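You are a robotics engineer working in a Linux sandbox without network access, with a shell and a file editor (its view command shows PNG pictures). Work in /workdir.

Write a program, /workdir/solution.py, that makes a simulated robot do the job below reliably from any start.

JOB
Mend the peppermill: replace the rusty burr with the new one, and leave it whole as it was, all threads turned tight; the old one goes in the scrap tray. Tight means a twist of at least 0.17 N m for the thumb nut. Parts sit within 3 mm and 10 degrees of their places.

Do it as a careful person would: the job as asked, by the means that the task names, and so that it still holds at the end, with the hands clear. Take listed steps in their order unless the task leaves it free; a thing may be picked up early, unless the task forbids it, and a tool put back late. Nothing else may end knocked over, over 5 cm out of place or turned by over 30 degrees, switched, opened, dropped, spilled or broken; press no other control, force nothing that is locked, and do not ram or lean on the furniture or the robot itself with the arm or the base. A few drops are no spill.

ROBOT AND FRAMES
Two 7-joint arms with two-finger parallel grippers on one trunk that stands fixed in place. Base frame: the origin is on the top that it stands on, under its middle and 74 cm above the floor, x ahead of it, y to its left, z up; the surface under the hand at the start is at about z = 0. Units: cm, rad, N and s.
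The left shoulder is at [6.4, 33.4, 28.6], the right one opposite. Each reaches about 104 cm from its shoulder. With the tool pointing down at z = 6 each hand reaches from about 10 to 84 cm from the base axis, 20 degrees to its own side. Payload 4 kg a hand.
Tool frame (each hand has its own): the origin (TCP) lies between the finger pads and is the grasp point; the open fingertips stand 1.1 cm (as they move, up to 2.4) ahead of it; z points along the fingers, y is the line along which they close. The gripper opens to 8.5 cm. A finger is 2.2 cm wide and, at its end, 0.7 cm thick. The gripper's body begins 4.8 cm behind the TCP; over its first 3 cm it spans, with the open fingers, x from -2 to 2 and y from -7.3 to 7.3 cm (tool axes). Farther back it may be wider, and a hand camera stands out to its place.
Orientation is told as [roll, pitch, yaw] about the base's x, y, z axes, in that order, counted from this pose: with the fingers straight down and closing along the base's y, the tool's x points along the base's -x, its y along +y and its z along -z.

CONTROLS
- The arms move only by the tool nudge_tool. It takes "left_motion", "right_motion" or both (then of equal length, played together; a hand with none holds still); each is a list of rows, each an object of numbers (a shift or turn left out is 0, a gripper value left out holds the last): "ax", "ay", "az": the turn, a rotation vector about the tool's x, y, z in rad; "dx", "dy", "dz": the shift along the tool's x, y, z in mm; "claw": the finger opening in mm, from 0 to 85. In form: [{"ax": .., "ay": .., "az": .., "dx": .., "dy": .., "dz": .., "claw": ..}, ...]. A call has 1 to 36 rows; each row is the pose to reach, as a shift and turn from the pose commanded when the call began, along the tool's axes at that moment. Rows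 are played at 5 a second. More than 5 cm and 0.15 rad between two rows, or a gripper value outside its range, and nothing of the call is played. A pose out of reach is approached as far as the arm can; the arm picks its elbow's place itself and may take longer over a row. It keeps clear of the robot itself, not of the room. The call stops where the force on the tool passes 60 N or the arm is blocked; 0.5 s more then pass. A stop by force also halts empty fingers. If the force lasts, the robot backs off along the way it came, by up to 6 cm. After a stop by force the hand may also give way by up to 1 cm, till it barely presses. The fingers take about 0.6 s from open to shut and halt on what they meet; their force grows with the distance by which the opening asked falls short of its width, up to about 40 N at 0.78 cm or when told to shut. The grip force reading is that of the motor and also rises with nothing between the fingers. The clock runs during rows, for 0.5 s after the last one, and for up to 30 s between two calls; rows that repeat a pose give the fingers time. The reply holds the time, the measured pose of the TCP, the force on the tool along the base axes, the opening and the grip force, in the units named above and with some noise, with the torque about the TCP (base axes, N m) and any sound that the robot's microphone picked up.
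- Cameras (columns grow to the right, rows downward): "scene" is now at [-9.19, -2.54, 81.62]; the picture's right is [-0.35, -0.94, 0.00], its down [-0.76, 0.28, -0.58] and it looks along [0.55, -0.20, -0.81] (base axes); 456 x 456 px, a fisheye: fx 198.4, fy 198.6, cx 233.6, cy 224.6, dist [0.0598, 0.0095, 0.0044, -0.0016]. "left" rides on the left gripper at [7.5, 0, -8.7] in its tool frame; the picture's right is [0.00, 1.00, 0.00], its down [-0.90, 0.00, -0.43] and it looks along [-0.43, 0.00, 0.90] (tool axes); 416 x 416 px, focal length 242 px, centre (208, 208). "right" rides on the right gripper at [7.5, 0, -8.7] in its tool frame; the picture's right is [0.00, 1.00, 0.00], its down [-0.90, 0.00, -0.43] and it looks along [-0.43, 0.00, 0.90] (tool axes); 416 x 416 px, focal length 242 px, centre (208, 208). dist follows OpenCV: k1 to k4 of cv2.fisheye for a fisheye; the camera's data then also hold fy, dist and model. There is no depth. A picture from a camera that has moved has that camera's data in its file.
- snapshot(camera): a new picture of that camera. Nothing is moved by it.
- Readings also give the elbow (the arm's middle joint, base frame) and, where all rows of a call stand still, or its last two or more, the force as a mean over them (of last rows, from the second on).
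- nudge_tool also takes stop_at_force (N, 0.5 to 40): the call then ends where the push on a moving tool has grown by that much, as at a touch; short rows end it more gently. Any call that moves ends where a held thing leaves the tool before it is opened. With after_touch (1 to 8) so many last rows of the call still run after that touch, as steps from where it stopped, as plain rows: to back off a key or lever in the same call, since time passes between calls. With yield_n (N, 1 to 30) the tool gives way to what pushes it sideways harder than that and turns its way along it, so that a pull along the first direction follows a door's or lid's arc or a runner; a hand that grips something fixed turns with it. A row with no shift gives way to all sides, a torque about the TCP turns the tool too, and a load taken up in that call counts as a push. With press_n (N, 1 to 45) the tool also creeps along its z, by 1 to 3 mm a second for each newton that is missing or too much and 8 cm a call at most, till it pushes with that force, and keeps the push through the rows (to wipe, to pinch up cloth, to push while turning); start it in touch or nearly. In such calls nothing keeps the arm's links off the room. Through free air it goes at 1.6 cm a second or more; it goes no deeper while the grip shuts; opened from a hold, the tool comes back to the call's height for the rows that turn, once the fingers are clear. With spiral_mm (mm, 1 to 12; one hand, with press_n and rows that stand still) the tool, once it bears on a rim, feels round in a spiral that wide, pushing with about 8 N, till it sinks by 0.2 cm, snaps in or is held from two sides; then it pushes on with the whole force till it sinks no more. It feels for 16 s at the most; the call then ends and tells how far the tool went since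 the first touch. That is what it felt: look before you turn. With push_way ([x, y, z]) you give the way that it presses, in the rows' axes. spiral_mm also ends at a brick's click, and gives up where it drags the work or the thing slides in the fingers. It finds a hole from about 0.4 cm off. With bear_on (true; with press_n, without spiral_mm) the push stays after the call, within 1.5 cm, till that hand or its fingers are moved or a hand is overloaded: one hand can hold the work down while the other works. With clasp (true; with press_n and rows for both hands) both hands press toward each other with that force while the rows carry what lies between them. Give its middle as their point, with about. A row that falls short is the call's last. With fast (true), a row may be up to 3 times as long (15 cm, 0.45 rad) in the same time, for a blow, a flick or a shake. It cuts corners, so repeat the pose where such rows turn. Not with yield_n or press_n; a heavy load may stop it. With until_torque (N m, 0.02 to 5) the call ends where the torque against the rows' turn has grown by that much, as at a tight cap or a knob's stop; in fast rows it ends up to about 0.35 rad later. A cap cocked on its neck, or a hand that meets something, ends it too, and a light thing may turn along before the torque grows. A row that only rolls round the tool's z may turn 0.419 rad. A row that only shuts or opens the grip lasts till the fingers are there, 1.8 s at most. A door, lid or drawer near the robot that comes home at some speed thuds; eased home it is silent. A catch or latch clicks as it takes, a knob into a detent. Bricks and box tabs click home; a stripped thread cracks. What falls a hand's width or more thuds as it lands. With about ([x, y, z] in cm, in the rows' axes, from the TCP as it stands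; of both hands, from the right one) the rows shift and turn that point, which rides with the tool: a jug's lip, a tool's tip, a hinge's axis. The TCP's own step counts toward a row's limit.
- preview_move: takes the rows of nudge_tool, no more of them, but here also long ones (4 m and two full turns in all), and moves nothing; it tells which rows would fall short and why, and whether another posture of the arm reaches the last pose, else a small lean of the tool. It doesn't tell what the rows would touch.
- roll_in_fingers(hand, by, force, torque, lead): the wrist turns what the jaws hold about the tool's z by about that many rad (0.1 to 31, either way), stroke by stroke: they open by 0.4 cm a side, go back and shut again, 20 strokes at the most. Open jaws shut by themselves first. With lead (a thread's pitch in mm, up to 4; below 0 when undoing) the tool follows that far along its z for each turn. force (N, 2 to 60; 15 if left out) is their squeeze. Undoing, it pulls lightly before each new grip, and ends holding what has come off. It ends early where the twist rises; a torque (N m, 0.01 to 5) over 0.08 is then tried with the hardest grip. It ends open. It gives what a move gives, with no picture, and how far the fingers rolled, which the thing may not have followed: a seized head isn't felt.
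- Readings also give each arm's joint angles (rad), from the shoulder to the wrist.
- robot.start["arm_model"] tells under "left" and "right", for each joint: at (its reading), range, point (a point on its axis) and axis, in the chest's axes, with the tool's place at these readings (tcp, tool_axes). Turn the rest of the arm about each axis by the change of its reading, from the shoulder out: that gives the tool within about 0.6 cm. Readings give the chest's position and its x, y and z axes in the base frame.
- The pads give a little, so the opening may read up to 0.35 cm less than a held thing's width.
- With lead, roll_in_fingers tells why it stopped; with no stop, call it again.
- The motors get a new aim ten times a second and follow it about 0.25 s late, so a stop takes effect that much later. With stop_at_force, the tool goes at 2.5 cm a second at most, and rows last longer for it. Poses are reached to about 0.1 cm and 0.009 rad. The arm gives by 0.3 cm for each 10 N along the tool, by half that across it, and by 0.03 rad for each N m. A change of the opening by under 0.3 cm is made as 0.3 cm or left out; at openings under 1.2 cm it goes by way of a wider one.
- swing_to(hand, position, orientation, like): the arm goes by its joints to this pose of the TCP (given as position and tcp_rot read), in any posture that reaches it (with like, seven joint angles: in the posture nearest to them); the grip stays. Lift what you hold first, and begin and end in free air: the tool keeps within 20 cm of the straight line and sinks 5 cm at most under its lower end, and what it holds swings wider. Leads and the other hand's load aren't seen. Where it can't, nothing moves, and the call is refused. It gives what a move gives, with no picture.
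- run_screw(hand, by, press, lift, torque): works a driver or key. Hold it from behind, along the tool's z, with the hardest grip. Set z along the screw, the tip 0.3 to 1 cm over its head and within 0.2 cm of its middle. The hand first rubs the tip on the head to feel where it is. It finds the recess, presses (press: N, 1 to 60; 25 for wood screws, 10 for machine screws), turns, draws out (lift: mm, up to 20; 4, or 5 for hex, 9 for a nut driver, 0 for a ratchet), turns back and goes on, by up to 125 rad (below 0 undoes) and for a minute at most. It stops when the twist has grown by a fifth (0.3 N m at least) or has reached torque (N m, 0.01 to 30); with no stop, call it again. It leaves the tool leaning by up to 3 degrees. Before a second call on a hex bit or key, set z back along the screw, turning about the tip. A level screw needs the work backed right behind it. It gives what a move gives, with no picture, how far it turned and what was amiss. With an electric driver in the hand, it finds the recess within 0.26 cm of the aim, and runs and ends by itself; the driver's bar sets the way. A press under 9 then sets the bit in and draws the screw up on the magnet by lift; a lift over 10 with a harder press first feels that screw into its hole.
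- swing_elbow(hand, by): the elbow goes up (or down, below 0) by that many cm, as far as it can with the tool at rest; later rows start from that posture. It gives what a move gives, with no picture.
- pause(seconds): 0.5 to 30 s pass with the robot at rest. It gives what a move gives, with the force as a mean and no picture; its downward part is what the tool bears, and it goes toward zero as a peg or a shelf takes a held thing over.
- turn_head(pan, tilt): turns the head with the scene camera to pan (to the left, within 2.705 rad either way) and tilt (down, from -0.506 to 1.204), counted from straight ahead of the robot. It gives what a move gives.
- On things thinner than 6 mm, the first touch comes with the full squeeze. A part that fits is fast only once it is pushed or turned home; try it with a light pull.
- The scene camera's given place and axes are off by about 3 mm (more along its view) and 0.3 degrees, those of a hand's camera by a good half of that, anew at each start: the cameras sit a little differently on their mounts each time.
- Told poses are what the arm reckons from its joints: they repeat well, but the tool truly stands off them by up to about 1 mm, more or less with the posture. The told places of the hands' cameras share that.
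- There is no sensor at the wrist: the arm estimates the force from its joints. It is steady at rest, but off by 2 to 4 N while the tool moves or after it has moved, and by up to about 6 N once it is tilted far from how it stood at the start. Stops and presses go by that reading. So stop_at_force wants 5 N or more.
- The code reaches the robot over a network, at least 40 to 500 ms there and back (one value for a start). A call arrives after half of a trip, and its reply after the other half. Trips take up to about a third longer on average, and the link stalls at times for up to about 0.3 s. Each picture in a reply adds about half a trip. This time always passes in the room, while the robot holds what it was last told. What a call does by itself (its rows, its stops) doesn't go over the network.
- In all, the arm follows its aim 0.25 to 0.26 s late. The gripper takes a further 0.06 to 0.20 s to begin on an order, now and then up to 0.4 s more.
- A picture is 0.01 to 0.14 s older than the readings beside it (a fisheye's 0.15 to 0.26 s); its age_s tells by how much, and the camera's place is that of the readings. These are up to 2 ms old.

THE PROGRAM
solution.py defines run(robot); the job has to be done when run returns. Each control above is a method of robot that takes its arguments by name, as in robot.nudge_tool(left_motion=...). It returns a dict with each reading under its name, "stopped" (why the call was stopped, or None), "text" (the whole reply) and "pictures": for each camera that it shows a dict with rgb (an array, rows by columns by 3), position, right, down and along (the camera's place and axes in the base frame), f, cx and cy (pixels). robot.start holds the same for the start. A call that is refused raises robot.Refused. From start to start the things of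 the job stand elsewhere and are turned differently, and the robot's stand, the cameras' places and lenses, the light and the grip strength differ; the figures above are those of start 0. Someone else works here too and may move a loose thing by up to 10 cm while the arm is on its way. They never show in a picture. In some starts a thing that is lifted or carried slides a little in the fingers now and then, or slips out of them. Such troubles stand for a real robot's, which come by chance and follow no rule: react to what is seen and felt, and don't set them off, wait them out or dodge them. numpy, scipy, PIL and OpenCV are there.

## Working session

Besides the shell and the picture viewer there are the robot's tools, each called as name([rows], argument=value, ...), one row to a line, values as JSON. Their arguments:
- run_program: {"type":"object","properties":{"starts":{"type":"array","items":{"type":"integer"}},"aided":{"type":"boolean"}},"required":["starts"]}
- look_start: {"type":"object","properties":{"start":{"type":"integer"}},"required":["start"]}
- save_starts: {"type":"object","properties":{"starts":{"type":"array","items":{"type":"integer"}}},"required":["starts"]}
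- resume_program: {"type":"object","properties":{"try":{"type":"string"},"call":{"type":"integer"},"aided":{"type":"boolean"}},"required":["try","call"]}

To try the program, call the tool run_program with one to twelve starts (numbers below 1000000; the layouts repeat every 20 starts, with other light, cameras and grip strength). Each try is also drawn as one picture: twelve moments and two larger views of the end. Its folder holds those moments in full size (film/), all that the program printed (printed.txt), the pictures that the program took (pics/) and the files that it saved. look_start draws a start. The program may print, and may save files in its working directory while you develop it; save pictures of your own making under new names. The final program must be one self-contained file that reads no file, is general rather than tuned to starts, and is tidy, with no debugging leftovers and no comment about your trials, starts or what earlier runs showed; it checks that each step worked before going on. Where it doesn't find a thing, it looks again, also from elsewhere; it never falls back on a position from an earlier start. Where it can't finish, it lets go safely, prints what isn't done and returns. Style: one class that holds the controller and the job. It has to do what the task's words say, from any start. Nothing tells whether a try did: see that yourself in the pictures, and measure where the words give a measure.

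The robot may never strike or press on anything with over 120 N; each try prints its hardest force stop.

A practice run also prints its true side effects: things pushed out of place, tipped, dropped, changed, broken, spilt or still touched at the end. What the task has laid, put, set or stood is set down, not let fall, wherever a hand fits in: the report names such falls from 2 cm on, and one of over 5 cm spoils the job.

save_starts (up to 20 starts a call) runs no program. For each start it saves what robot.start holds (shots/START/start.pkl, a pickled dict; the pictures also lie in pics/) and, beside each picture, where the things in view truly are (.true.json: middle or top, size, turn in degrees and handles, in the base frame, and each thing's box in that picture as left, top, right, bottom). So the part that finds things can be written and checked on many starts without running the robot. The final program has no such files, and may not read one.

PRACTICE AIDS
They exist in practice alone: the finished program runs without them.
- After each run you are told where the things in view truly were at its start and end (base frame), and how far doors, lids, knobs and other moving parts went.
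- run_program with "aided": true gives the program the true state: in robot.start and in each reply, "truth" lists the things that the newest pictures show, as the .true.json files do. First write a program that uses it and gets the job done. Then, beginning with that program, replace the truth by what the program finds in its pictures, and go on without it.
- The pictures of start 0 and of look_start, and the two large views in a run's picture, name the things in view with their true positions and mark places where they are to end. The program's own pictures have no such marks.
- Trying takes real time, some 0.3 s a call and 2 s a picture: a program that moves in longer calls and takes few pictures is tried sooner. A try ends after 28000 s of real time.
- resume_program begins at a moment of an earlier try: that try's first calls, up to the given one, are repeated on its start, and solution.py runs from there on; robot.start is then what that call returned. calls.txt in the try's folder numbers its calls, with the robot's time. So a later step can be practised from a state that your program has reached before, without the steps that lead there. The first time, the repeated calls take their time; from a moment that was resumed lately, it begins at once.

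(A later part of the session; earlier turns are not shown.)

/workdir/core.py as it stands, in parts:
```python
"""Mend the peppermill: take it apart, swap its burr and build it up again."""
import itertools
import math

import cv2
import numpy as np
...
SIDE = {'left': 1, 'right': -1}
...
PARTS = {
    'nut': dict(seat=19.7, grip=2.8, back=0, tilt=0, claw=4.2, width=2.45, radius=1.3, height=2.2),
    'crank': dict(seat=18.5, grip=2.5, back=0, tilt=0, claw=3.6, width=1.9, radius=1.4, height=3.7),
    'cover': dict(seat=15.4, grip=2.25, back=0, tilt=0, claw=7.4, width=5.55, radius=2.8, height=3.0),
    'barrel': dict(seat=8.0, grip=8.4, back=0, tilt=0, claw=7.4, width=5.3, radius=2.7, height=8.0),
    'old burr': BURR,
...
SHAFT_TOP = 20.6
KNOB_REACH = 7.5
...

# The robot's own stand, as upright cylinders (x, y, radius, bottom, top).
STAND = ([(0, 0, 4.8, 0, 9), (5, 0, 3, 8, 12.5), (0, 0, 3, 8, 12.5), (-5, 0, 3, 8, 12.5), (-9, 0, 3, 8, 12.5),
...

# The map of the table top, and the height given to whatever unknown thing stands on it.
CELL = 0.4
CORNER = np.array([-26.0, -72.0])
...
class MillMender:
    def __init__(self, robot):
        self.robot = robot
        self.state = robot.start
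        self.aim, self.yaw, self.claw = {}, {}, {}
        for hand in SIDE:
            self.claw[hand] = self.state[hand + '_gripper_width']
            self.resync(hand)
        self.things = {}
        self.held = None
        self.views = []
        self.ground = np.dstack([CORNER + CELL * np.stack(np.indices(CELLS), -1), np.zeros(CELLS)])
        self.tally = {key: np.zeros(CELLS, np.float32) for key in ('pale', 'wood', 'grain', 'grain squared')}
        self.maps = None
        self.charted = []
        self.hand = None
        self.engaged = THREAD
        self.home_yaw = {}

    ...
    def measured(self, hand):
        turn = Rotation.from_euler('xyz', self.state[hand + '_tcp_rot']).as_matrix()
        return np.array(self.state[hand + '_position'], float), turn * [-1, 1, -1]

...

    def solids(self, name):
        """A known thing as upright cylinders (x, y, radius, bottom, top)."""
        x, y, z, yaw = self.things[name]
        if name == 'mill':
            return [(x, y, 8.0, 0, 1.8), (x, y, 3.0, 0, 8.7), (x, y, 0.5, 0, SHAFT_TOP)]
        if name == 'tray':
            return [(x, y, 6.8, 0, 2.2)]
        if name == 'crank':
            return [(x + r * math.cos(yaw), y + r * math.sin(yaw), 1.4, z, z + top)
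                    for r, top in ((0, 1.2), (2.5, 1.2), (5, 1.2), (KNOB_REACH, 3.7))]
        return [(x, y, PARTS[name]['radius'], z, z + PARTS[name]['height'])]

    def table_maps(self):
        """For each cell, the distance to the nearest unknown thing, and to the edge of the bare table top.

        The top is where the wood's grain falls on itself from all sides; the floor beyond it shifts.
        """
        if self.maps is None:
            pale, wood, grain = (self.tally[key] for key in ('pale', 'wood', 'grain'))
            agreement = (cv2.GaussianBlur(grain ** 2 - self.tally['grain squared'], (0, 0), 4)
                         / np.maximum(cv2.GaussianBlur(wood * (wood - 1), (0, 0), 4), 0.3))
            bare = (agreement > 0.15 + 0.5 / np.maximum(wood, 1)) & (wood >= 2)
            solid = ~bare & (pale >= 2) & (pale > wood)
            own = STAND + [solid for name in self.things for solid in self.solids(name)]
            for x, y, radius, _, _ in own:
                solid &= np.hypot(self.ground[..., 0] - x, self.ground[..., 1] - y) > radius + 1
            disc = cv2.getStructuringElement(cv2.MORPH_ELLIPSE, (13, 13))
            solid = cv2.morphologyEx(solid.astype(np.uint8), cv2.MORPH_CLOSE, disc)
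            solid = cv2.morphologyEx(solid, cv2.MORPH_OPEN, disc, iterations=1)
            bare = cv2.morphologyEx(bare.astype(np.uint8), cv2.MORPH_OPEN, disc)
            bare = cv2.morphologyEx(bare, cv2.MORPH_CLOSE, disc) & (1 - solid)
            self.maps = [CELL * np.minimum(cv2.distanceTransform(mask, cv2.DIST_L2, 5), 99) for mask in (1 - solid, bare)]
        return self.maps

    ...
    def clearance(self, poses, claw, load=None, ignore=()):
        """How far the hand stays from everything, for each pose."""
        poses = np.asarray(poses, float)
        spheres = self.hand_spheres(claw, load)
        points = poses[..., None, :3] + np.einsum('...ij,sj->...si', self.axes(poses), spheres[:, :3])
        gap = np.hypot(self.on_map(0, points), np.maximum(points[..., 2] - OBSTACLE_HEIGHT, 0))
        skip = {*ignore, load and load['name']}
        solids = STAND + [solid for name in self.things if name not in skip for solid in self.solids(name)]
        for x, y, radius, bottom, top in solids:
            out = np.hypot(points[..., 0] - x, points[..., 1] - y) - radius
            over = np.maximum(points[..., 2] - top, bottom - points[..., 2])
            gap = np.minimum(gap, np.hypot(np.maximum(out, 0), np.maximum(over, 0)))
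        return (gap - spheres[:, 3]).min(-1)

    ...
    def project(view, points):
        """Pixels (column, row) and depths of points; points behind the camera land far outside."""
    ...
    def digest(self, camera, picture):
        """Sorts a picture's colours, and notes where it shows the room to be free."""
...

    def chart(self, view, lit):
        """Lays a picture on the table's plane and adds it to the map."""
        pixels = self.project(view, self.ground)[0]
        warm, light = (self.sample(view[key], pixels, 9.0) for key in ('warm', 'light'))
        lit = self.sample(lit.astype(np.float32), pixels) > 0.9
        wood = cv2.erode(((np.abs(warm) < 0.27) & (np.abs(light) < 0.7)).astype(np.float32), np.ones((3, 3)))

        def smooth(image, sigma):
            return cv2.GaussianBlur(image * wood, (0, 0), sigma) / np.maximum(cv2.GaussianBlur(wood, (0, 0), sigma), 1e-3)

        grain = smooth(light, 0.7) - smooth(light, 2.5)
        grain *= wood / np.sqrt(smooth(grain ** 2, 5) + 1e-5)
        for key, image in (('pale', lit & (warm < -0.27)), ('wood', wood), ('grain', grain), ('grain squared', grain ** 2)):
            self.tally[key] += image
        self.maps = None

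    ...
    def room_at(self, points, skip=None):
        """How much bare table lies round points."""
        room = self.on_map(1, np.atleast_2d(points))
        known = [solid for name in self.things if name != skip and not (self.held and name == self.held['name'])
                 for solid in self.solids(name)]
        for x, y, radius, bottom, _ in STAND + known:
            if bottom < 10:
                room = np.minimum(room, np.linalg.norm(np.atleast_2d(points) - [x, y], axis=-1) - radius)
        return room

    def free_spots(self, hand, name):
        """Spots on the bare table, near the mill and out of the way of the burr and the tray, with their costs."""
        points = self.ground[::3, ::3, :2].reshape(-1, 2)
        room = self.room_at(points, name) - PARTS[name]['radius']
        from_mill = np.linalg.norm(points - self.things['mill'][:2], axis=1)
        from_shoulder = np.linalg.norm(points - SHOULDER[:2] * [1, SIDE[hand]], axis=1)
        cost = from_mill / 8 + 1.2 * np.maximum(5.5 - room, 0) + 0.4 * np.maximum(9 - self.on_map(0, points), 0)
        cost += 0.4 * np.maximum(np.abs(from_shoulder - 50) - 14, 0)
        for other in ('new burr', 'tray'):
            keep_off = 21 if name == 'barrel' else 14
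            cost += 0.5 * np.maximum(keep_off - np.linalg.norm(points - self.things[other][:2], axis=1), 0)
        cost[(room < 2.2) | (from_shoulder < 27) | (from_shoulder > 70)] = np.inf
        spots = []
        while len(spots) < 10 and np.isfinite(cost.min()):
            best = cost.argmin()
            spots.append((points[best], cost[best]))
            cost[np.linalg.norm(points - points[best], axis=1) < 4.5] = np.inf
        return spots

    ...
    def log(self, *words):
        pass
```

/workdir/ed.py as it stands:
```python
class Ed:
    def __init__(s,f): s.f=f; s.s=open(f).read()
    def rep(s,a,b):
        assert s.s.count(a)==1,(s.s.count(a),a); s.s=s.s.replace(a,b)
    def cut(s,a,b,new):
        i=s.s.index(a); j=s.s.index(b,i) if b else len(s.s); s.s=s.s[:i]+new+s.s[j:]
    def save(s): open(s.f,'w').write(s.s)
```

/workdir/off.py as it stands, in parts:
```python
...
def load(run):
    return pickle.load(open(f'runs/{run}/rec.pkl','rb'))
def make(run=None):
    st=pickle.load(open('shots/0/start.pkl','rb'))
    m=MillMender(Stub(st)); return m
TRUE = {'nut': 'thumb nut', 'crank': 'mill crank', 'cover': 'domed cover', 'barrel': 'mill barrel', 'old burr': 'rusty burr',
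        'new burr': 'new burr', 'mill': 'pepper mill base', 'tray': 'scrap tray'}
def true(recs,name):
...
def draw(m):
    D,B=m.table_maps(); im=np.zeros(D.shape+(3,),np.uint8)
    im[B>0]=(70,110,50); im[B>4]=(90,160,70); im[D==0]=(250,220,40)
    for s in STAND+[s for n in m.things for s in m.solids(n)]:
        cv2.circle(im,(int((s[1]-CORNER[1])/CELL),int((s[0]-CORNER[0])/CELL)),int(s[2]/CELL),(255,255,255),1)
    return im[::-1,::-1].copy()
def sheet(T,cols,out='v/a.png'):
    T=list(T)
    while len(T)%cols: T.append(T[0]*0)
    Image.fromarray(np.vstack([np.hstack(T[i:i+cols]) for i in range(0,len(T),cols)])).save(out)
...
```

View /workdir/runs/022_start118/film.png

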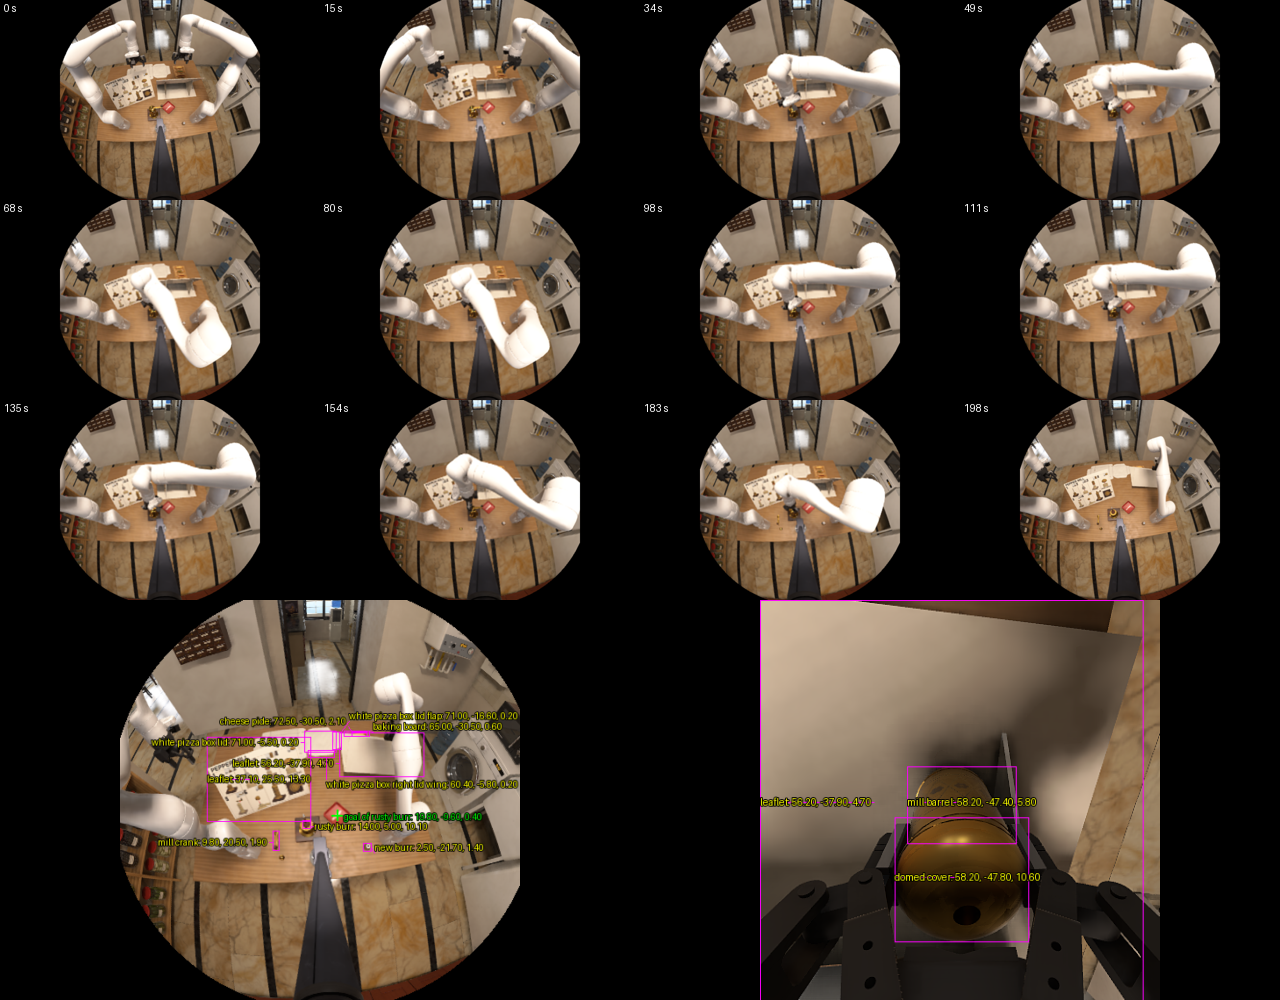

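```bash
cd /workdir && for s in 117 118; do echo == $s; grep "nudge\|swing\|TRANSFER" runs/022_start$s/log.txt | sed -e 's/.*TRANSFER/T/' -e 's/.*\] \[\(.*\)\] F.* q \(\[[^]]*\]\) e \(\[[^]]*\]\).*/\2 \3/' | uniq | sed -n '5,60p' | awk 'NR%2==1 || /T/' | head -30 | tr '\n' ';' | sed 's/\.0//g'; echo; done; grep refused runs/022_start118/log.txt | cut -c1-170; cat sim.py
```

```text
== 117
[0.1, 0.3, -0, 1.3, 0, 1.6, 2.5] [19, -33, 69];[1.1, -0.4, 1.1, 1.7, 0.4, 1.7, -0] [-1, 49, 67];[1, 0.2, -0.5, 1.6, 0.1, 1.3, -0.9] [12, -26, 70];[0.6, 0.4, -1.2, 1.6, 0.4, 1.4, 2] [20, -26, 68];T nut table;[0.6, 0.4, -1.1, 1.7, 0.4, 1.3, 1.8] [20, -25, 68];[0.6, 0.5, -1, 1.8, 0.4, 1.1, 1.7] [21, -23, 66];[0.5, 0.9, -1.6, 1.8, 0.9, 1.5, 1.5] [34, -19, 56];[2.3, 0.7, 1.6, 1.8, -0.7, 1.4, -1.6] [-12, -12, 60];[2.3, 0.7, 1.6, 1.8, -0.7, 1.4, -1.6] [-12, -11, 60];[2.3, 0.7, 1.6, 1.8, -0.7, 1.4, -1.6] [-12, -11, 60];[0.5, 0.9, -1.6, 1.8, 0.9, 1.5, 1.5] [34, -19, 56];[0.5, 0.9, -1.6, 1.8, 0.9, 1.5, 1.5] [35, -19, 56];[2.3, 0.7, 1.6, 1.8, -0.7, 1.4, -1.6] [-12, -11, 60];[0.5, 0.9, -1.6, 1.8, 0.9, 1.5, 1.5] [34, -19, 56];[2.3, 0.7, 1.6, 1.8, -0.7, 1.4, -1.6] [-12, -11, 60];[2.3, 0.7, 1.6, 1.8, -0.7, 1.4, -1.6] [-12, -12, 60];[0.5, 0.9, -1.6, 1.8, 0.9, 1.5, 1.5] [34, -19, 57];[0.7, 0.7, -1.3, 1.4, 0.7, 1.5, 0.7] [28, -17, 61];[0.9, 1, -0.8, 1.5, 0.8, 1, -0.3] [28, -6, 52];[0.9, 1, -0.8, 1.5, 0.8, 1, -0.3] [28, -6, 53];T crank table;[0.6, 0.4, -1.1, 1.7, 0.4, 1.3, -0.2] [20, -25, 68];[0.6, 0.5, -1, 1.8, 0.5, 1.1, -0.3] [22, -22, 66];[0.9, 0.7, -1.2, 1.5, 0.6, 1.4, 0.2] [22, -12, 61];[1.5, 0.9, -0.4, 1.4, 0.4, 1, 1.1] [9, -0, 55];[1.5, 0.9, -0.4, 1.4, 0.4, 0.9, 1.1] [8, 1, 53];[1.5, 0.8, -0.5, 1.3, 0.4, 1.1, 1.1] [9, -2, 57];T cover table;[1.1, 0.5, -0.7, 1.4, 0.3, 1.3, 1.7] [15, -15, 66];
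== 118
[-0.2, 0.3, -0.4, 1.2, 0.1, 1.6, 2.4] [19, 36, 69];[-0.3, -0.1, 0.2, 1.6, 0, 1.6, 0.5] [3, 33, 71];[-0.9, -0.4, -1.8, 1.6, -0.4, 1.5, -0.3] [-6, -19, 66];[-1.3, -0.2, -2.5, 1.6, -0.1, 1.3, 2.6] [2, -23, 69];T nut table;[-1.3, -0.3, -2.5, 1.7, -0.2, 1.3, 2.4] [1, -22, 69];[-1.3, -0.3, -2.5, 1.8, -0.2, 1.1, 2.5] [1, -20, 68];[-0.9, -0.7, -1.6, 1.8, -0.7, 1.4, -1.6] [-12, -11, 59];[-0.9, -0.7, -1.6, 1.8, -0.8, 1.4, -1.6] [-13, -11, 59];[-0.9, -0.7, -1.6, 1.8, -0.7, 1.4, -1.6] [-12, -11, 60];[-0.9, -0.7, -1.6, 1.8, -0.8, 1.4, -1.6] [-13, -11, 59];[-0.9, -0.7, -1.6, 1.8, -0.7, 1.4, -1.6] [-12, -11, 59];[-1.5, -0.3, -2.8, 1.8, -0.1, 1.1, 2.6] [4, -21, 69];[-1.5, -0.3, -2.7, 1.8, -0.1, 1.1, 2.6] [3, -21, 69];[-0.9, -0.7, -1.6, 1.8, -0.7, 1.4, -1.6] [-13, -11, 59];[-0.9, -0.7, -1.6, 1.8, -0.8, 1.4, -1.6] [-13, -11, 59];[-1.5, -0.3, -2.7, 1.8, -0.1, 1.1, 2.6] [3, -21, 69];[-1.3, -0.4, -2.6, 1.5, -0.2, 1.3, 2.5] [0, -18, 67];[-1.4, -0.8, -2.9, 1.6, -0.3, 0.8, 2.5] [-2, -4, 58];[-1.3, -0.8, -2.8, 1.6, -0.3, 0.8, 2.6] [-2, -4, 58];T crank table;[-1, -0.5, -1.9, 1.7, -0.5, 1.3, 0.8] [-6, -17, 66];[-1, -0.5, -1.9, 1.7, -0.5, 1.3, 0.8] [-6, -17, 66];[-1.4, -0.9, -2.5, 1.5, -0.6, 1, -0.9] [-2, -1, 55];[-1.4, -0.9, -2.5, 1.5, -0.6, 0.9, -0.9] [-1, 1, 53];[-1.4, -0.8, -2.5, 1.4, -0.6, 1.1, -1] [-1, -3, 57];T cover table;[-1.2, -0.6, -2.1, 1.5, -0.5, 1.4, -1.7] [-4, -13, 64];[-1.1, -0.5, -2.1, 1.8, -0.4, 1.1, -1.6] [-4, -17, 66];[-1.1, -0.4, -2.1, 1.7, -0.4, 1.2, -1.7] [-4, -19, 67];
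 172.5    refused [-4.4 12.   6.2  4.7  0. ] right hand would fall short: row 6, 7 (row 6: the arm would meet the robot's body; short by 3.6 cm and 0.192 rad; another pos
 172.5    refused [-4.4 12.   6.2  4.7  0. ] right hand would fall short: row 7, 8 (row 7: the arm would meet the robot's body; short by 1.3 cm and 0.14 rad; another post
 172.5    refused [-4.4 12.   6.2  4.7  0. ] right hand would fall short: row 7, 8 (row 7: the arm would meet the robot's body; short by 1.3 cm and 0.122 rad; another pos
 172.5    refused [-4.4 12.   6.2  3.1  0. ] right hand would fall short: row 6, 7 (row 6: the arm would meet the robot's body; short by 5.4 cm and 0.087 rad; another pos
 172.5    refused [-4.4 12.   6.2  3.1  0. ] right hand would fall short: row 6, 7 (row 6: the arm would meet the robot's body; short by 4.8 cm and 0.192 rad; another pos
 172.5    refused [-4.4 12.   6.2  3.1  0. ] right hand would fall short: row 6, 7 (row 6: the arm would meet the robot's body; short by 6.2 cm and 0.209 rad; another pos
 185.1    refused [-4.4 12.   6.3  4.7  0. ] right hand would fall short: row 2, 3 (row 2: the arm would meet the robot's body; short by 3.5 cm and 0.175 rad; another pos
 185.1    refused [-4.4 12.   6.3  4.7  0. ] right hand would fall short: row 3, 4 (row 3: the arm would meet the robot's body; short by 1.3 cm and 0.14 rad; another post
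 185.1    refused [-4.4 12.   6.3  4.7  0. ] right hand would fall short: row 3, 4 (row 3: the arm would meet the robot's body; short by 1.3 cm and 0.122 rad; another pos
 185.1    refused [-4.4 12.   6.3  3.1  0. ] right hand would fall short: row 2, 3 (row 2: the arm would meet the robot's body; short by 5.2 cm and 0.087 rad; another pos
 185.1    refused [-4.4 12.   6.3  3.1  0. ] right hand would fall short: row 2, 3 (row 2: the arm would meet the robot's body; short by 4.8 cm and 0.192 rad; another pos
 185.1    refused [-4.4 12.   6.3  3.1  0. ] right hand would fall short: row 2, 3 (row 2: the arm would meet the robot's body; short by 4.9 cm and 0.087 rad; another pos
# kinematic dry run of the planner on recorded survey pictures
import sys, time, pickle, numpy as np, math
import solution as S
from solution import *
import off
class Fake:
    Refused=ValueError
    def __init__(s,k):
        s.start=pickle.load(open(f'shots/{k}/start.pkl','rb')); s.st={k:v for k,v in s.start.items() if k!='pictures'}; s.n=0
    def preview_move(s,**k): s.n+=1; return {'text':'ok'}
for run in sys.argv[1:]:
    recs=off.load(run); f=Fake(int(run.split('start')[1])); m=MillMender(f)
    for r in recs:
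        if r['tag'] in ('start','mill'): m.digest(r['camera'],r['picture'])
    for n in ('mill','tray','new burr'): m.things[n]=off.true(recs[:12],n)
    mill=m.things['mill']
    for n in ('nut','crank','cover','barrel','old burr'): m.things[n]=np.array([*mill[:2],PARTS[n]['seat'],mill[3]])
    m.hand='left' if mill[1]>10 else 'right'; m.park=lambda h:None
    print(run)
    for name,target in [(n,'table') for n in ('nut','crank','cover','barrel')]+[('old burr','tray')]+[(n,'mill') for n in ('new burr','barrel','cover','crank','nut')]:
        t0=time.time(); p=m.plan_fetch(name,target)
        if not p: print('  no plan',name); break
        way,grip=p; h=m.hand; load=m.load_of(name,grip); L=m.lifted(name,grip); m.aim[h]=(L[:3],m.axes(L)); m.yaw[h]=L[3]; m.held=load
        way2,(hv,pose)=m.find_way(h,m.put_goals(h,load,target),PARTS[name]['width'],load)
        m.things[name]=np.array([*(pose[:3]+m.axes(pose)@load['offset']),pose[3]+load['turn']]); m.held=None; m.nut_fast=False
        L=m.raised(pose,7 if target!='mill' else 28-pose[2]); m.aim[h]=(L[:3],m.axes(L)); m.yaw[h]=L[3]
        print('  ',name,h,np.round(grip,1),np.round(pose,1),'%.1fs'%(time.time()-t0))
        if name=='barrel' and target=='table': globals().setdefault('T',[]).append(off.draw(m))
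off.sheet(T,4)
```

```bash
cd /workdir && python3 - <<'EOF'
from off import *
T=[]
for run in ('022_start118','022_start111','022_start117','016_start7'):
    recs=load(run); m=make()
    for r in recs:
        m.held=r['held']; m.digest(r['camera'],r['picture'])
    m.things={k:np.array(v) for k,v in recs[min(len(recs)-1,24)]['things'].items()}
    T.append(cv2.resize(draw(m),None,fx=1.5,fy=1.5))
sheet(T,2)
EOF
```

```text
(no output)
```

View /workdir/v/a.png

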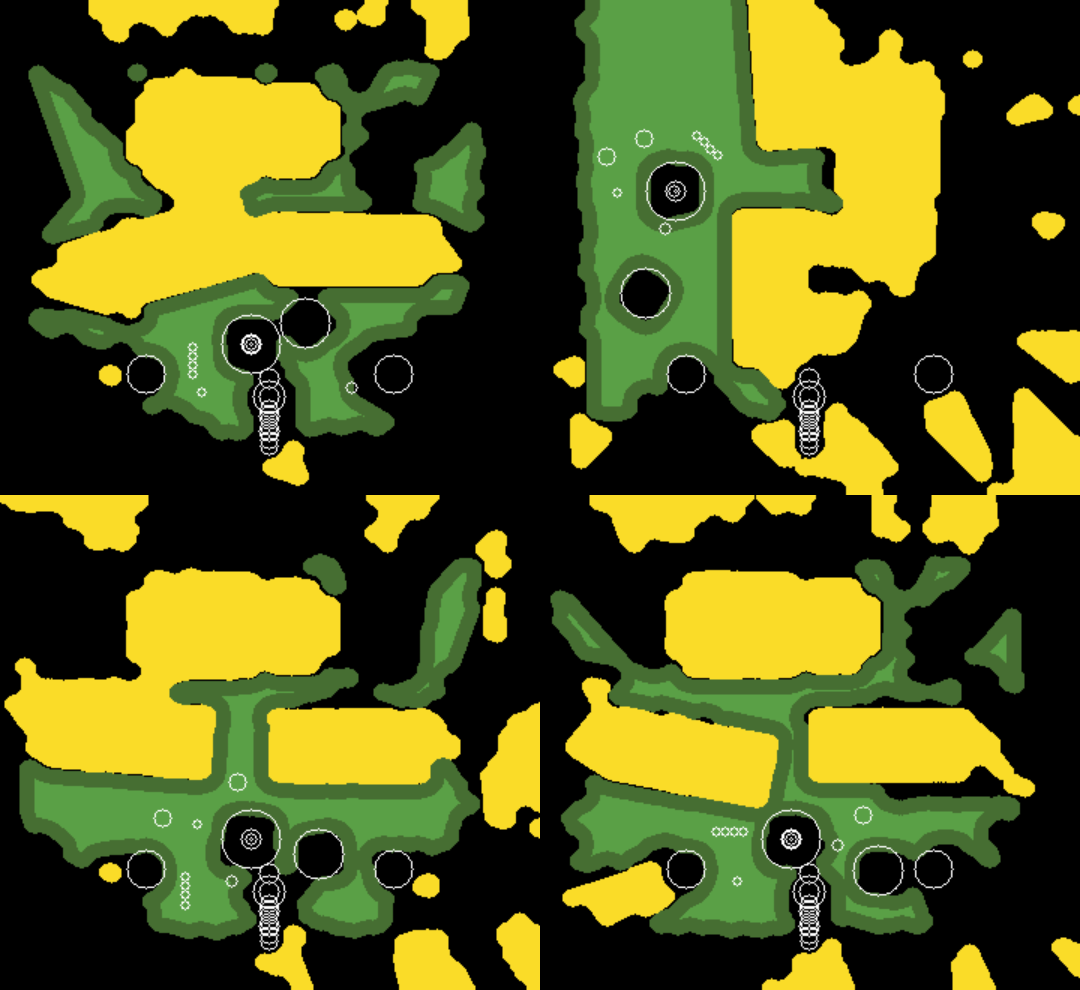

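```bash
cd /workdir && python3 - <<'EOF'
from ed import Ed
e=Ed('core.py')
e.rep("import itertools\nimport math\n","import itertools\nimport math\nfrom collections import namedtuple\n")
e.rep("'cover': dict(seat=15.4, grip=2.25,","'cover': dict(seat=15.4, grip=2.6,")
e.cut("# The robot's own stand","# The map of the table top",'''# An upright solid: a rectangle with these half sides, turned by yaw and grown by radius. The robot's stand is some.
Solid = namedtuple('Solid', 'x y radius bottom top half yaw', defaults=((0, 0), 0))
STAND = ([Solid(0, 0, 4.8, 0, 9), Solid(-2, 0, 3, 8, 12.5, (7, 0)), Solid(6, 33, 5.5, 0, 35), Solid(6, -33, 5.5, 0, 35)]
         + [Solid(-2 - 0.21 * (z - 6), 0, 2.7, z, z + 8) for z in range(10, 66, 8)])

''')
e.cut("    def solids(","    def table_maps(",'''    def solids(self, name):
        x, y, z, yaw = self.things[name]
        if name == 'mill':
            return [Solid(x, y, 0.2, 0, 1.8, (6, 6), yaw), Solid(x, y, 3.0, 0, 8.7), Solid(x, y, 0.5, 0, SHAFT_TOP)]
        if name == 'tray':
            return [Solid(x, y, 0.6, 0, 2.2, (4.5, 4.5), yaw)]
        if name == 'crank':
            dx, dy = KNOB_REACH * math.cos(yaw), KNOB_REACH * math.sin(yaw)
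            return [Solid(x + dx / 2, y + dy / 2, 1.2, z, z + 1.2, (KNOB_REACH / 2, 0), yaw),
                    Solid(x + dx, y + dy, 1.2, z, z + 3.7)]
        return [Solid(x, y, PARTS[name]['radius'], z, z + PARTS[name]['height'])]

    @staticmethod
    def beside(solid, points):
        """How far points lie outside a solid, seen from above."""
        dx, dy, c, s = points[..., 0] - solid.x, points[..., 1] - solid.y, math.cos(solid.yaw), math.sin(solid.yaw)
        return np.hypot(np.maximum(np.abs(c * dx + s * dy) - solid.half[0], 0),
                        np.maximum(np.abs(c * dy - s * dx) - solid.half[1], 0)) - solid.radius

''')
e.rep("""            own = STAND + [solid for name in self.things for solid in self.solids(name)]
            for x, y, radius, _, _ in own:
                solid &= np.hypot(self.ground[..., 0] - x, self.ground[..., 1] - y) > radius + 1
""","""            for known in STAND + [known for name in self.things for known in self.solids(name)]:
                solid &= self.beside(known, self.ground) > 1.5
""")
e.rep("""        for x, y, radius, bottom, top in solids:
            out = np.hypot(points[..., 0] - x, points[..., 1] - y) - radius
            over = np.maximum(points[..., 2] - top, bottom - points[..., 2])
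            gap = np.minimum(gap, np.hypot(np.maximum(out, 0), np.maximum(over, 0)))
""","""        for solid in solids:
            over = np.maximum(points[..., 2] - solid.top, solid.bottom - points[..., 2])
            gap = np.minimum(gap, np.hypot(np.maximum(self.beside(solid, points), 0), np.maximum(over, 0)))
""")
e.rep("""        for x, y, radius, bottom, _ in STAND + known:
            if bottom < 10:
                room = np.minimum(room, np.linalg.norm(np.atleast_2d(points) - [x, y], axis=-1) - radius)
""","""        for solid in STAND + known:
            if solid.bottom < 10:
                room = np.minimum(room, self.beside(solid, np.atleast_2d(points)))
""")
e.rep("cost += 0.4 * np.maximum(np.abs(from_shoulder - 50) - 14, 0)","cost += 0.4 * np.maximum(np.abs(from_shoulder - 50) - 14, 0) + 0.3 * np.maximum(from_mill - 28, 0)")
e.rep("while len(spots) < 10 and","while len(spots) < 16 and")
e.rep("points[best], axis=1) < 4.5] = np.inf","points[best], axis=1) < 3.5] = np.inf")
e.save()
e=Ed('off.py')
e.rep("cv2.circle(im,(int((s[1]-CORNER[1])/CELL),int((s[0]-CORNER[0])/CELL)),int(s[2]/CELL),(255,255,255),1)","im[np.abs(m.beside(s,m.ground))<0.25]=255")
e.save()
EOF
cat > ds.py <<'EOF'
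from off import *
import glob,os
def runs(pat='0[12][0-9]_start*'):
    return [os.path.basename(os.path.dirname(f)) for f in sorted(glob.glob(f'runs/{pat}/rec.pkl'))]
def tr(r,name):
    """true pose in this very record, or None"""
    if not any(t['name']==TRUE[name] for t in r['truth']): return None
    return true([r],name)
def lathe(profile,n=24):
    a=np.arange(n)*math.tau/n
    return np.array([(r*math.cos(t),r*math.sin(t),z) for r,z in profile for t in a])
def box(x0,x1,h,z0,z1): return np.array([(x,y,z) for x in (x0,x1) for y in (-h,h) for z in (z0,z1)],float)
def put(l,p):
    c,s=math.cos(p[3]),math.sin(p[3]); return l@np.array([[c,s,0],[-s,c,0],[0,0,1]])+p[:3]
EOF
cat > c2.py <<'EOF'
from ds import *
L={'nut':lathe([(1.0,0.2),(1.0,1.2),(0.5,1.9)]),'cover':lathe([(2.5,0.6),(2.5,1.2),(1.5,2.5)]),'barrel':lathe([(2.3,0.3),(2.3,7.7)]),'new burr':lathe([(1.4,0.2),(1.4,0.7),(0.7,2.5)]),'old burr':lathe([(1.4,0.2),(1.4,0.7),(0.7,2.5)]),'crank':box(1,6,0.35,0.9,1.0),'mill':box(4.3,5.6,5.5,1.6,1.6),'tray':box(-4.5,4.5,4.5,1,1)}
S={k:[] for k in list(L)+['wood']}; med=[]
rng=np.random.default_rng(0)
for run in runs('022_*')+runs('019_start2*')+['016_start0','016_start7']:
    recs=load(run); m=make(); M=[]
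    for r in recs:
        if r['camera']=='scene': continue
        m.held=True; v=m.digest(r['camera'],r['picture'])
        lg=np.log(cv2.GaussianBlur(r['picture']['rgb'].astype(np.float32),(0,0),0.7)+4)
        M.append([float(((lg[...,0]-lg[...,2])-v['warm'])[0,0]),float((lg[...,0]-1.7*lg[...,1]+0.7*lg[...,2]-v['hue'])[0,0]),float((lg.mean(-1)-v['light'])[0,0])])
        for n in L:
            if not (r['tag']=='spot '+n or (n in('mill','tray','new burr') and r['tag']=='mill')): continue
            p=tr(r,n)
            if p is None or p[2]>1: continue
            px=m.project(v,put(L[n],p))[0]
            if px.min()<0 or px[:,0].max()>415 or px[:,1].max()>240: continue
            k=np.zeros((416,416),np.uint8); cv2.fillConvexPoly(k,cv2.convexHull(px.astype(np.int32)),1)
            if n=='mill' and np.dot(v['position'][:2]-p[:2],[math.cos(p[3]),math.sin(p[3])])<0: continue
            F=np.dstack([v['warm'],v['hue'],v['light']])
            a=F[k>0]; S[n].append(a[rng.integers(len(a),size=150)])
            if n in('nut','cover','new burr') and r['tag']!='mill':
                o=(cv2.dilate(k,np.ones((61,61)))>0)&(cv2.dilate(k,np.ones((21,21)))==0); o[245:]=0
                a=F[o]; S['wood'].append(a[rng.integers(len(a),size=150)])
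    M=np.array(M); print(run,np.round(np.median(M,0),2),np.round(M.std(0),2))
T=[]
for n in S:
    a=np.vstack(S[n]); print(n,len(S[n]),np.round(np.percentile(a,[5,25,50,75,95],axis=0).T,2).tolist())
    for j,(lo,hi) in ((1,(-1.0,1.0)),(2,(-2.5,1.2))):
        H=np.histogram2d(-a[:,j],a[:,0],bins=80,range=[[-hi,-lo],[-1.1,1.6]])[0]; H=(255*np.minimum(1,np.sqrt(H/np.percentile(H[H>0],95)))).astype(np.uint8)
        im=cv2.cvtColor(cv2.resize(H,(200,200),interpolation=0),cv2.COLOR_GRAY2RGB); im[:,int(200*1.1/2.7)]=(255,0,0); im[int(200*hi/(hi-lo))]=(255,0,0); im[0]=im[:,0]=90
        cv2.putText(im,n+(' hue' if j==1 else ' light'),(3,14),0,0.5,(255,255,0),1); T.append(im)
sheet(T,6)
EOF
python3 c2.py
```

```text
022_start102 [0.7  0.01 4.79] [0.04 0.01 0.12]
022_start103 [ 0.66 -0.02  4.78] [0.03 0.01 0.11]
022_start104 [ 0.71 -0.01  4.78] [0.04 0.01 0.09]
022_start106 [0.67 0.02 4.95] [0.05 0.01 0.11]
022_start110 [0.61 0.01 4.92] [0.03 0.01 0.11]
022_start111 [0.68 0.   4.8 ] [0.04 0.01 0.1 ]
022_start117 [0.64 0.02 4.89] [0.03 0.01 0.14]
022_start118 [0.83 0.06 4.68] [0.04 0.01 0.11]
019_start21 [ 0.71 -0.01  4.68] [0.03 0.01 0.09]
019_start25 [0.68 0.02 4.75] [0.04 0.01 0.08]
019_start29 [0.73 0.01 4.76] [0.04 0.01 0.09]
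016_start0 [ 0.63 -0.    4.79] [0.04 0.   0.13]
016_start7 [0.58 0.   4.67] [0.03 0.01 0.15]
nut 28 [[0.03, 0.54, 0.73, 0.89, 1.14], [-0.45, -0.36, -0.32, -0.26, -0.03], [-1.33, -1.0, -0.83, -0.58, 0.12]]
cover 25 [[0.28, 0.62, 0.76, 0.92, 1.27], [-0.47, -0.37, -0.33, -0.28, -0.18], [-1.42, -1.08, -0.91, -0.66, 0.01]]
barrel 23 [[-0.14, 0.37, 0.66, 1.11, 1.39], [-0.49, -0.34, -0.17, 0.02, 0.23], [-2.71, -2.0, -1.33, -1.01, -0.4]]
new burr 54 [[-0.63, -0.46, -0.15, 0.01, 0.13], [-0.01, 0.01, 0.03, 0.05, 0.09], [-0.77, -0.47, -0.31, 0.05, 0.6]]
old burr 12 [[-0.16, -0.03, 0.03, 0.1, 0.29], [0.24, 0.28, 0.31, 0.33, 0.43], [-1.65, -1.19, -0.96, -0.77, -0.41]]
crank 12 [[-0.14, 0.29, 0.41, 0.53, 0.73], [-0.38, -0.32, -0.3, -0.27, -0.19], [-1.14, -0.52, -0.17, 0.19, 0.57]]
mill 26 [[-0.5, -0.45, -0.41, -0.34, 0.11], [-0.25, 0.04, 0.05, 0.07, 0.11], [-0.63, -0.28, -0.06, 0.14, 0.52]]
tray 9 [[-0.34, 0.19, 0.38, 0.5, 0.67], [0.13, 0.59, 0.73, 0.81, 0.9], [-0.8, -0.45, -0.28, -0.11, 0.37]]
wood 66 [[-0.14, -0.05, 0.0, 0.06, 0.16], [-0.03, -0.0, 0.02, 0.03, 0.05], [-0.97, -0.68, -0.4, -0.12, 0.21]]
```

View /workdir/v/a.png

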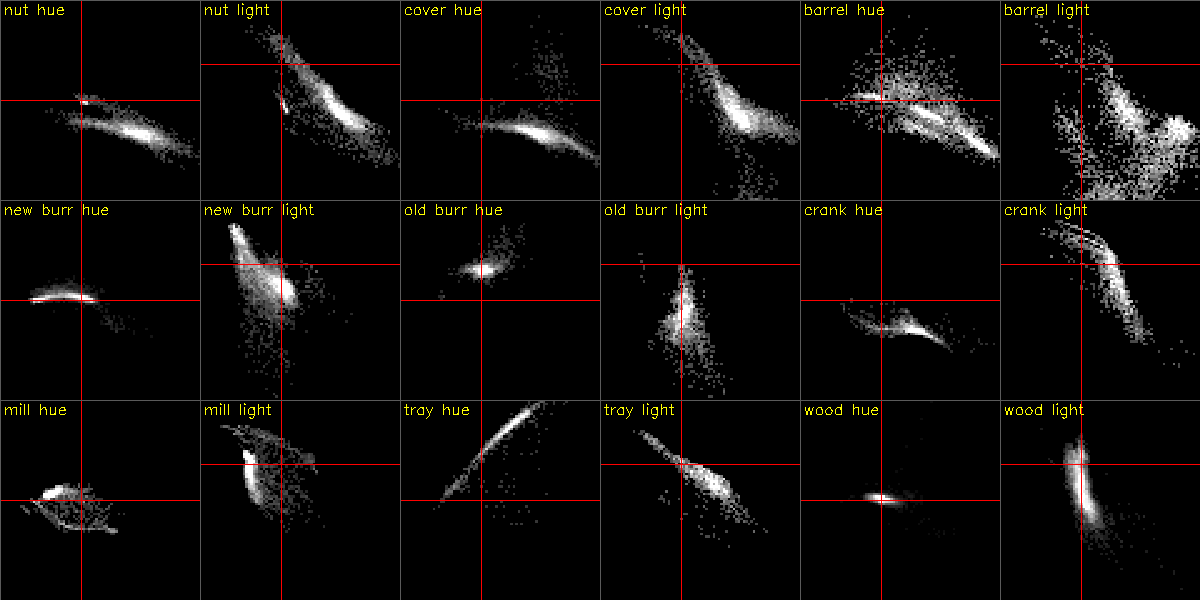

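```bash
cd /workdir && python3 - <<'EOF'
from ed import Ed
e=Ed('core.py')
e.rep("""# The map of the table top,""",'''
def lathe(*profile, x=0.0):
    """Points on a turned shape, from pairs (radius, height)."""
    angles = np.arange(24) * math.tau / 24
    return np.array([(x + r * math.cos(a), r * math.sin(a), z) for r, z in profile for a in angles])


def block(back, front, half, *heights):
    return np.array(list(itertools.product((back, front), (-half, half), heights)), float)


# What things look like: convex lumps, each with the stuff whose colour it shows, if that is telling.
BURR_BODY = lathe((1.65, 0), (1.65, 0.7), (0.9, 2.7))
LOOKS = {
    'nut': [(lathe((1.25, 0), (1.25, 1.2), (1.1, 1.65), (0.7, 2.02), (0.1, 2.2)), 'brass')],
    'crank': [(lathe((0.45, 1.0), (0.85, 2.2), (0.8, 3.0), (0.45, 3.7), x=KNOB_REACH), 'rust'),
              (block(-0.35, 0.35, 0.35, 1.201), None), (block(-0.95, 0.95, 0.95, 0, 1.2), 'brass'),
              (block(0.95, 7.9, 0.55, 0.5, 1.0), 'brass')],
    'cover': [(lathe((0.55, 3.001)), None),
              (lathe((2.1, 0), (2.8, 0.6), (2.8, 1.2), (2.45, 1.9), (1.7, 2.6), (0.6, 3.0)), 'brass')],
    'barrel': [(lathe((2.2, 8.002)), None), (lathe((2.67, 8.001)), 'brass'), (lathe((2.67, 0), (2.67, 8)), 'brass')],
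    'old burr': [(lathe((0.47, 2.701)), None), (BURR_BODY, 'rust')],
    'new burr': [(lathe((0.47, 2.702)), 'dark'), (lathe((0.9, 2.701)), 'grey'), (BURR_BODY, None)],
    'mill': [(lathe((0.3, 19.7), (0.3, SHAFT_TOP)), None), (lathe((0.4, 18.4), (0.4, 19.6)), None),
             (lathe((0.4, 8.7), (0.4, 18.3)), None), (lathe((2.15, 8), (2.15, 8.7)), None),
             (lathe((2.67, 1.8), (2.67, 8)), 'brass'), (lathe((3.9, 1.6), (3.9, 1.8)), 'brass'),
             (block(-6, 6, 6, 0, 1.6), 'plinth')],
    'tray': [(np.vstack([block(-5, 5, 4.4, 0, 2.2), block(-4.4, 4.4, 5, 0, 2.2)]), 'red')],
}
STUFFS = ('brass', 'rust', 'red', 'grey', 'dark', 'plinth', 'wood')

# The map of the table top,''')
e.cut("    @staticmethod\n    def sample(","    def chart(",'''    @staticmethod
    def sample(image, pixels, outside=0.0):
        return cv2.remap(image, pixels.astype(np.float32), None, cv2.INTER_LINEAR, borderValue=(outside,) * 4)

    def digest(self, camera, picture):
        """Sorts a picture's colours, finds its edges and adds it to the map."""
        view = dict(picture, camera=camera, frame=np.array([picture[k] for k in ('right', 'down', 'along')]).T)
        view['position'] = picture['position'] + view['frame'] @ self.lens_shift.get(camera, np.zeros(3))
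        log = np.log(cv2.GaussianBlur(picture['rgb'].astype(np.float32), (0, 0), 0.7) + 4)
        red, yellow, light = log[..., 0] - log[..., 1], log[..., 1] - log[..., 2], log.mean(-1)
        warm, hue = red + yellow, red - 0.7 * yellow
        lit = light > math.log(42)
        woody = lit & (warm > 0.47) & (warm < 1.1) & (np.abs(hue) < 0.11)
        wood = [np.median(x[woody]) for x in (warm, hue, light)] if woody.sum() > 3000 else [0.7, 0.0, 4.7]
        warm, hue, light = (x - float(middle) for x, middle in zip((warm, hue, light), wood))

        def ramp(value, low, high):
            return np.clip((value - low) / (high - low), 0, 1)

        grey, rust = ramp(warm, -0.2, -0.35), ramp(hue, 0.1, 0.2) * ramp(hue, 0.58, 0.45)
        view.update(warm=warm, light=light, brass=ramp(0.35 * warm - hue, 0.1, 0.25), rust=rust, grey=grey,
                    red=ramp(hue, 0.35, 0.5), dark=ramp(light, -0.4, -1.0),
                    plinth=np.maximum(grey, rust) * ramp(light, 0.6, 0.3),
                    wood=ramp(np.abs(warm), 0.3, 0.18) * ramp(np.abs(hue), 0.13, 0.07))
        tones = np.sqrt(cv2.GaussianBlur(picture['rgb'].astype(np.float32), (0, 0), 0.7) + 4) / 5
        tones = np.dstack([tones.mean(-1), 2 * (tones[..., 1] - tones[..., 2]), 3 * (tones[..., 0] - tones[..., 1])])
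        slope = cv2.Scharr(tones, -1, 1, 0, scale=1 / 32) + 1j * cv2.Scharr(tones, -1, 0, 1, scale=1 / 32)
        size = np.linalg.norm(slope, axis=-1)
        edge = (slope ** 2).sum(-1) / ((size + 1e-4) * (size + 0.1))
        view['edge'] = np.dstack([edge.real, edge.imag]).astype(np.float32)
        if camera in SIDE and not self.held and view['position'][2] > 28 and all(
                np.linalg.norm(view['position'] - place) > 6 for place in self.charted):
            self.charted.append(view['position'])
            self.chart(view, lit)
        return view

    @staticmethod
    def placed(points, poses):
        """A thing's points in the room, for one pose of it or many."""
        poses = np.asarray(poses, float)[..., None, :]
        c, s = np.cos(poses[..., 3]), np.sin(poses[..., 3])
        x, y, z = points.T
        return np.stack([c * x - s * y + poses[..., 0], s * x + c * y + poses[..., 1], z + poses[..., 2]], -1)

    def probes(self, view, lumps, pose):
        """Where a thing at a pose shows its edges and its colours, as points in its own frame.

        Gives the edges' points and directions, and for each stuff the points that show it and those that must not.
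        """
        edges, directions, inside, around, hulls = [], [], {}, {}, []
        across = self.placed(view['frame'].T[:2], [0, 0, 0, -pose[3]])

        def in_sight(points, margin):
            pixels = self.project(view, self.placed(points, pose))[0]
            keep = ((pixels > 1) & (pixels < len(view['rgb']) - 2)).all(1)
            for corners, normals in hulls:
                keep &= ((pixels[:, None] - corners) * normals).sum(-1).max(1) > margin
            return keep

        for lump, stuff in sorted(lumps, key=lambda item: -item[0][:, 2].max()):
            pixels, depth = self.project(view, self.placed(lump, pose))
            order = cv2.convexHull(pixels.astype(np.float32), returnPoints=False)[:, 0]
            if depth.min() < 2 or len(order) < 3:
                continue
            order = np.append(order, order[0])
            sides = np.diff(pixels[order], axis=0)
            lengths = np.linalg.norm(sides, axis=1) + 1e-9
            normals = sides[:, ::-1] * [1, -1] / lengths[:, None]
            run = np.append(0, np.cumsum(lengths))
            marks = np.arange(0, run[-1], max(3.0, run[-1] / 60))
            rim = np.stack([np.interp(marks, run, column) for column in lump[order].T], -1)
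            outward = normals[np.searchsorted(run, marks, 'right') - 1]
            keep = in_sight(rim, 1.0)
            edges.append(rim[keep])
            directions.append(np.arctan2(outward[keep, 1], outward[keep, 0]))
            if stuff:
                points = np.vstack([rim - 0.22 * outward @ across, (rim + rim.mean(0))[::2] / 2])[::2]
                inside.setdefault(stuff, []).append(points[in_sight(points, 0.3)])
            around.setdefault(None, []).append((rim + 0.45 * outward @ across)[::2])
            hulls.append((pixels[order[:-1]], normals))
        if not hulls:
            return None
        around = np.vstack(around[None])
        return np.vstack(edges), np.concatenate(directions), {k: np.vstack(v) for k, v in inside.items()}, around[in_sight(around, 1.0)]

    def match(self, view, probes, pose, poses, sharp):
        """How well a thing at each of the poses fits a picture, from 0 to 1: by its edges, or by its colours."""
        def read(key, points):
            return self.sample(view[key], self.project(view, self.placed(points, poses))[0])

        edges, directions, inside, around = probes
        if sharp:
            if len(edges) < 8:
                return np.zeros(len(poses))
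            turn = 2 * directions
            return (read('edge', edges) * np.stack([np.cos(turn), np.sin(turn)], -1)).sum(-1).mean(-1)
        inside = {stuff: points for stuff, points in inside.items() if len(points)}
        if not inside or not len(around):
            return np.zeros(len(poses))
        shown = np.mean([read(stuff, points).mean(-1) for stuff, points in inside.items()], 0)
        return shown * (1 - np.max([read(stuff, around).mean(-1) for stuff in inside if stuff != 'dark'], 0))

    def refine(self, views, lumps, pose, reach):
        """The pose within reach (x, y, z, yaw) at which a thing's edges fit the pictures best, and how well."""
        pose, reach = np.array(pose, float), np.array(reach, float)
        count = {1: 12, 2: 8, 3: 5, 4: 3}[np.count_nonzero(reach)]
        for _ in range(3):
            poses = pose + np.array(list(itertools.product(*[np.linspace(-r, r, 2 * count + 1) if r else [0] for r in reach])))
            scores = np.zeros(len(poses))
            for view in views:
                probes = self.probes(view, lumps, pose)
                if probes:
                    scores += self.match(view, probes, pose, poses, True) / len(views)
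            pose, reach, count = poses[scores.argmax()], reach * 1.5 / count, min(count, 4)
        return pose, scores.max()

''')
e.rep("        self.views = []\n","        self.lens_shift = {}\n")
e.save()
EOF
cat > p1.py <<'EOF'
from ds import *
import time
def stack(m,names,crank=0):
    L=list(LOOKS['mill'])
    for n in names:
        L+=[(m.placed(l,[0,0,PARTS[n]['seat'],crank if n=='crank' else 0]),s) for l,s in LOOKS[n]]
    return L
def calib(m,recs,verbose=False):
    R=[r for r in recs if r['tag']=='mill']; h=R[0]['camera']; t=true(recs[:12],'mill')
    m.held=True; m.lens_shift={}
    V=[m.digest(h,r['picture']) for r in R]; L=stack(m,('nut','crank','cover','barrel'))
    F=[m.refine([v],L,t,(0.6,0.6,0,0.03)) for v in V]
    A=np.vstack([np.hstack([np.eye(2),-r['tcp'][1][:2,:2]]) for r in R]); b=np.concatenate([f[0][:2] for f in F])
    x=np.linalg.lstsq(A,b,rcond=None)[0]
    m.lens_shift[h]=V[0]['frame'].T@R[0]['tcp'][1][:,:2]@x[2:]
    if verbose: print(len(R),'mill err',np.round(x[:2]-t[:2],2),'shift',np.round(x[2:],2),'res',np.round(np.abs(A@x-b).max(),2),'yaw',np.round([math.degrees(f[0][3]-t[3]) for f in F],1),'sc',np.round([f[1] for f in F],2))
    return np.array([*x[:2],0,np.mean([f[0][3] for f in F])])
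def overlay(m,v,L,p,S=400,pad=1.25):
    e,d,ins,ar=m.probes(v,L,p); u=m.project(v,m.placed(e,p))[0]
    mid=(u.min(0)+u.max(0))/2; k=S/((u.max(0)-u.min(0)).max()*pad); M=np.array([[k,0,S/2-k*mid[0]],[0,k,S/2-k*mid[1]]])
    im=cv2.warpAffine(v['rgb'],M,(S,S),flags=cv2.INTER_CUBIC); im=(255*(im/255.)**0.7).astype(np.uint8)
    for q in (u-mid)*k+S/2: cv2.circle(im,(int(q[0]*16),int(q[1]*16)),20,(0,255,255),-1,cv2.LINE_AA,4)
    return im
if __name__=='__main__':
    for run in runs('022_*')+runs('019_start2*')+runs('016_*'):
        recs=load(run); m=make(); t0=time.time(); print(run,end=' '); calib(m,recs,True)
    print(time.time()-t0)
EOF
python3 p1.py
```

```text
022_start102 Traceback (most recent call last):
  File "/workdir/p1.py", line 26, in <module>
    recs=load(run); m=make(); t0=time.time(); print(run,end=' '); calib(m,recs,True)
                                                                  ~~~~~^^^^^^^^^^^^^
  File "/workdir/p1.py", line 12, in calib
    F=[m.refine([v],L,t,(0.6,0.6,0,0.03)) for v in V]
       ~~~~~~~~^^^^^^^^^^^^^^^^^^^^^^^^^^
  File "/workdir/core.py", line 504, in refine
    probes = self.probes(view, lumps, pose)
  File "/workdir/core.py", line 465, in probes
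    outward = normals[np.searchsorted(run, marks, 'right') - 1]
              ~~~~~~~^^^^^^^^^^^^^^^^^^^^^^^^^^^^^^^^^^^^^^^^^^
IndexError: index 6 is out of bounds for axis 0 with size 6
```

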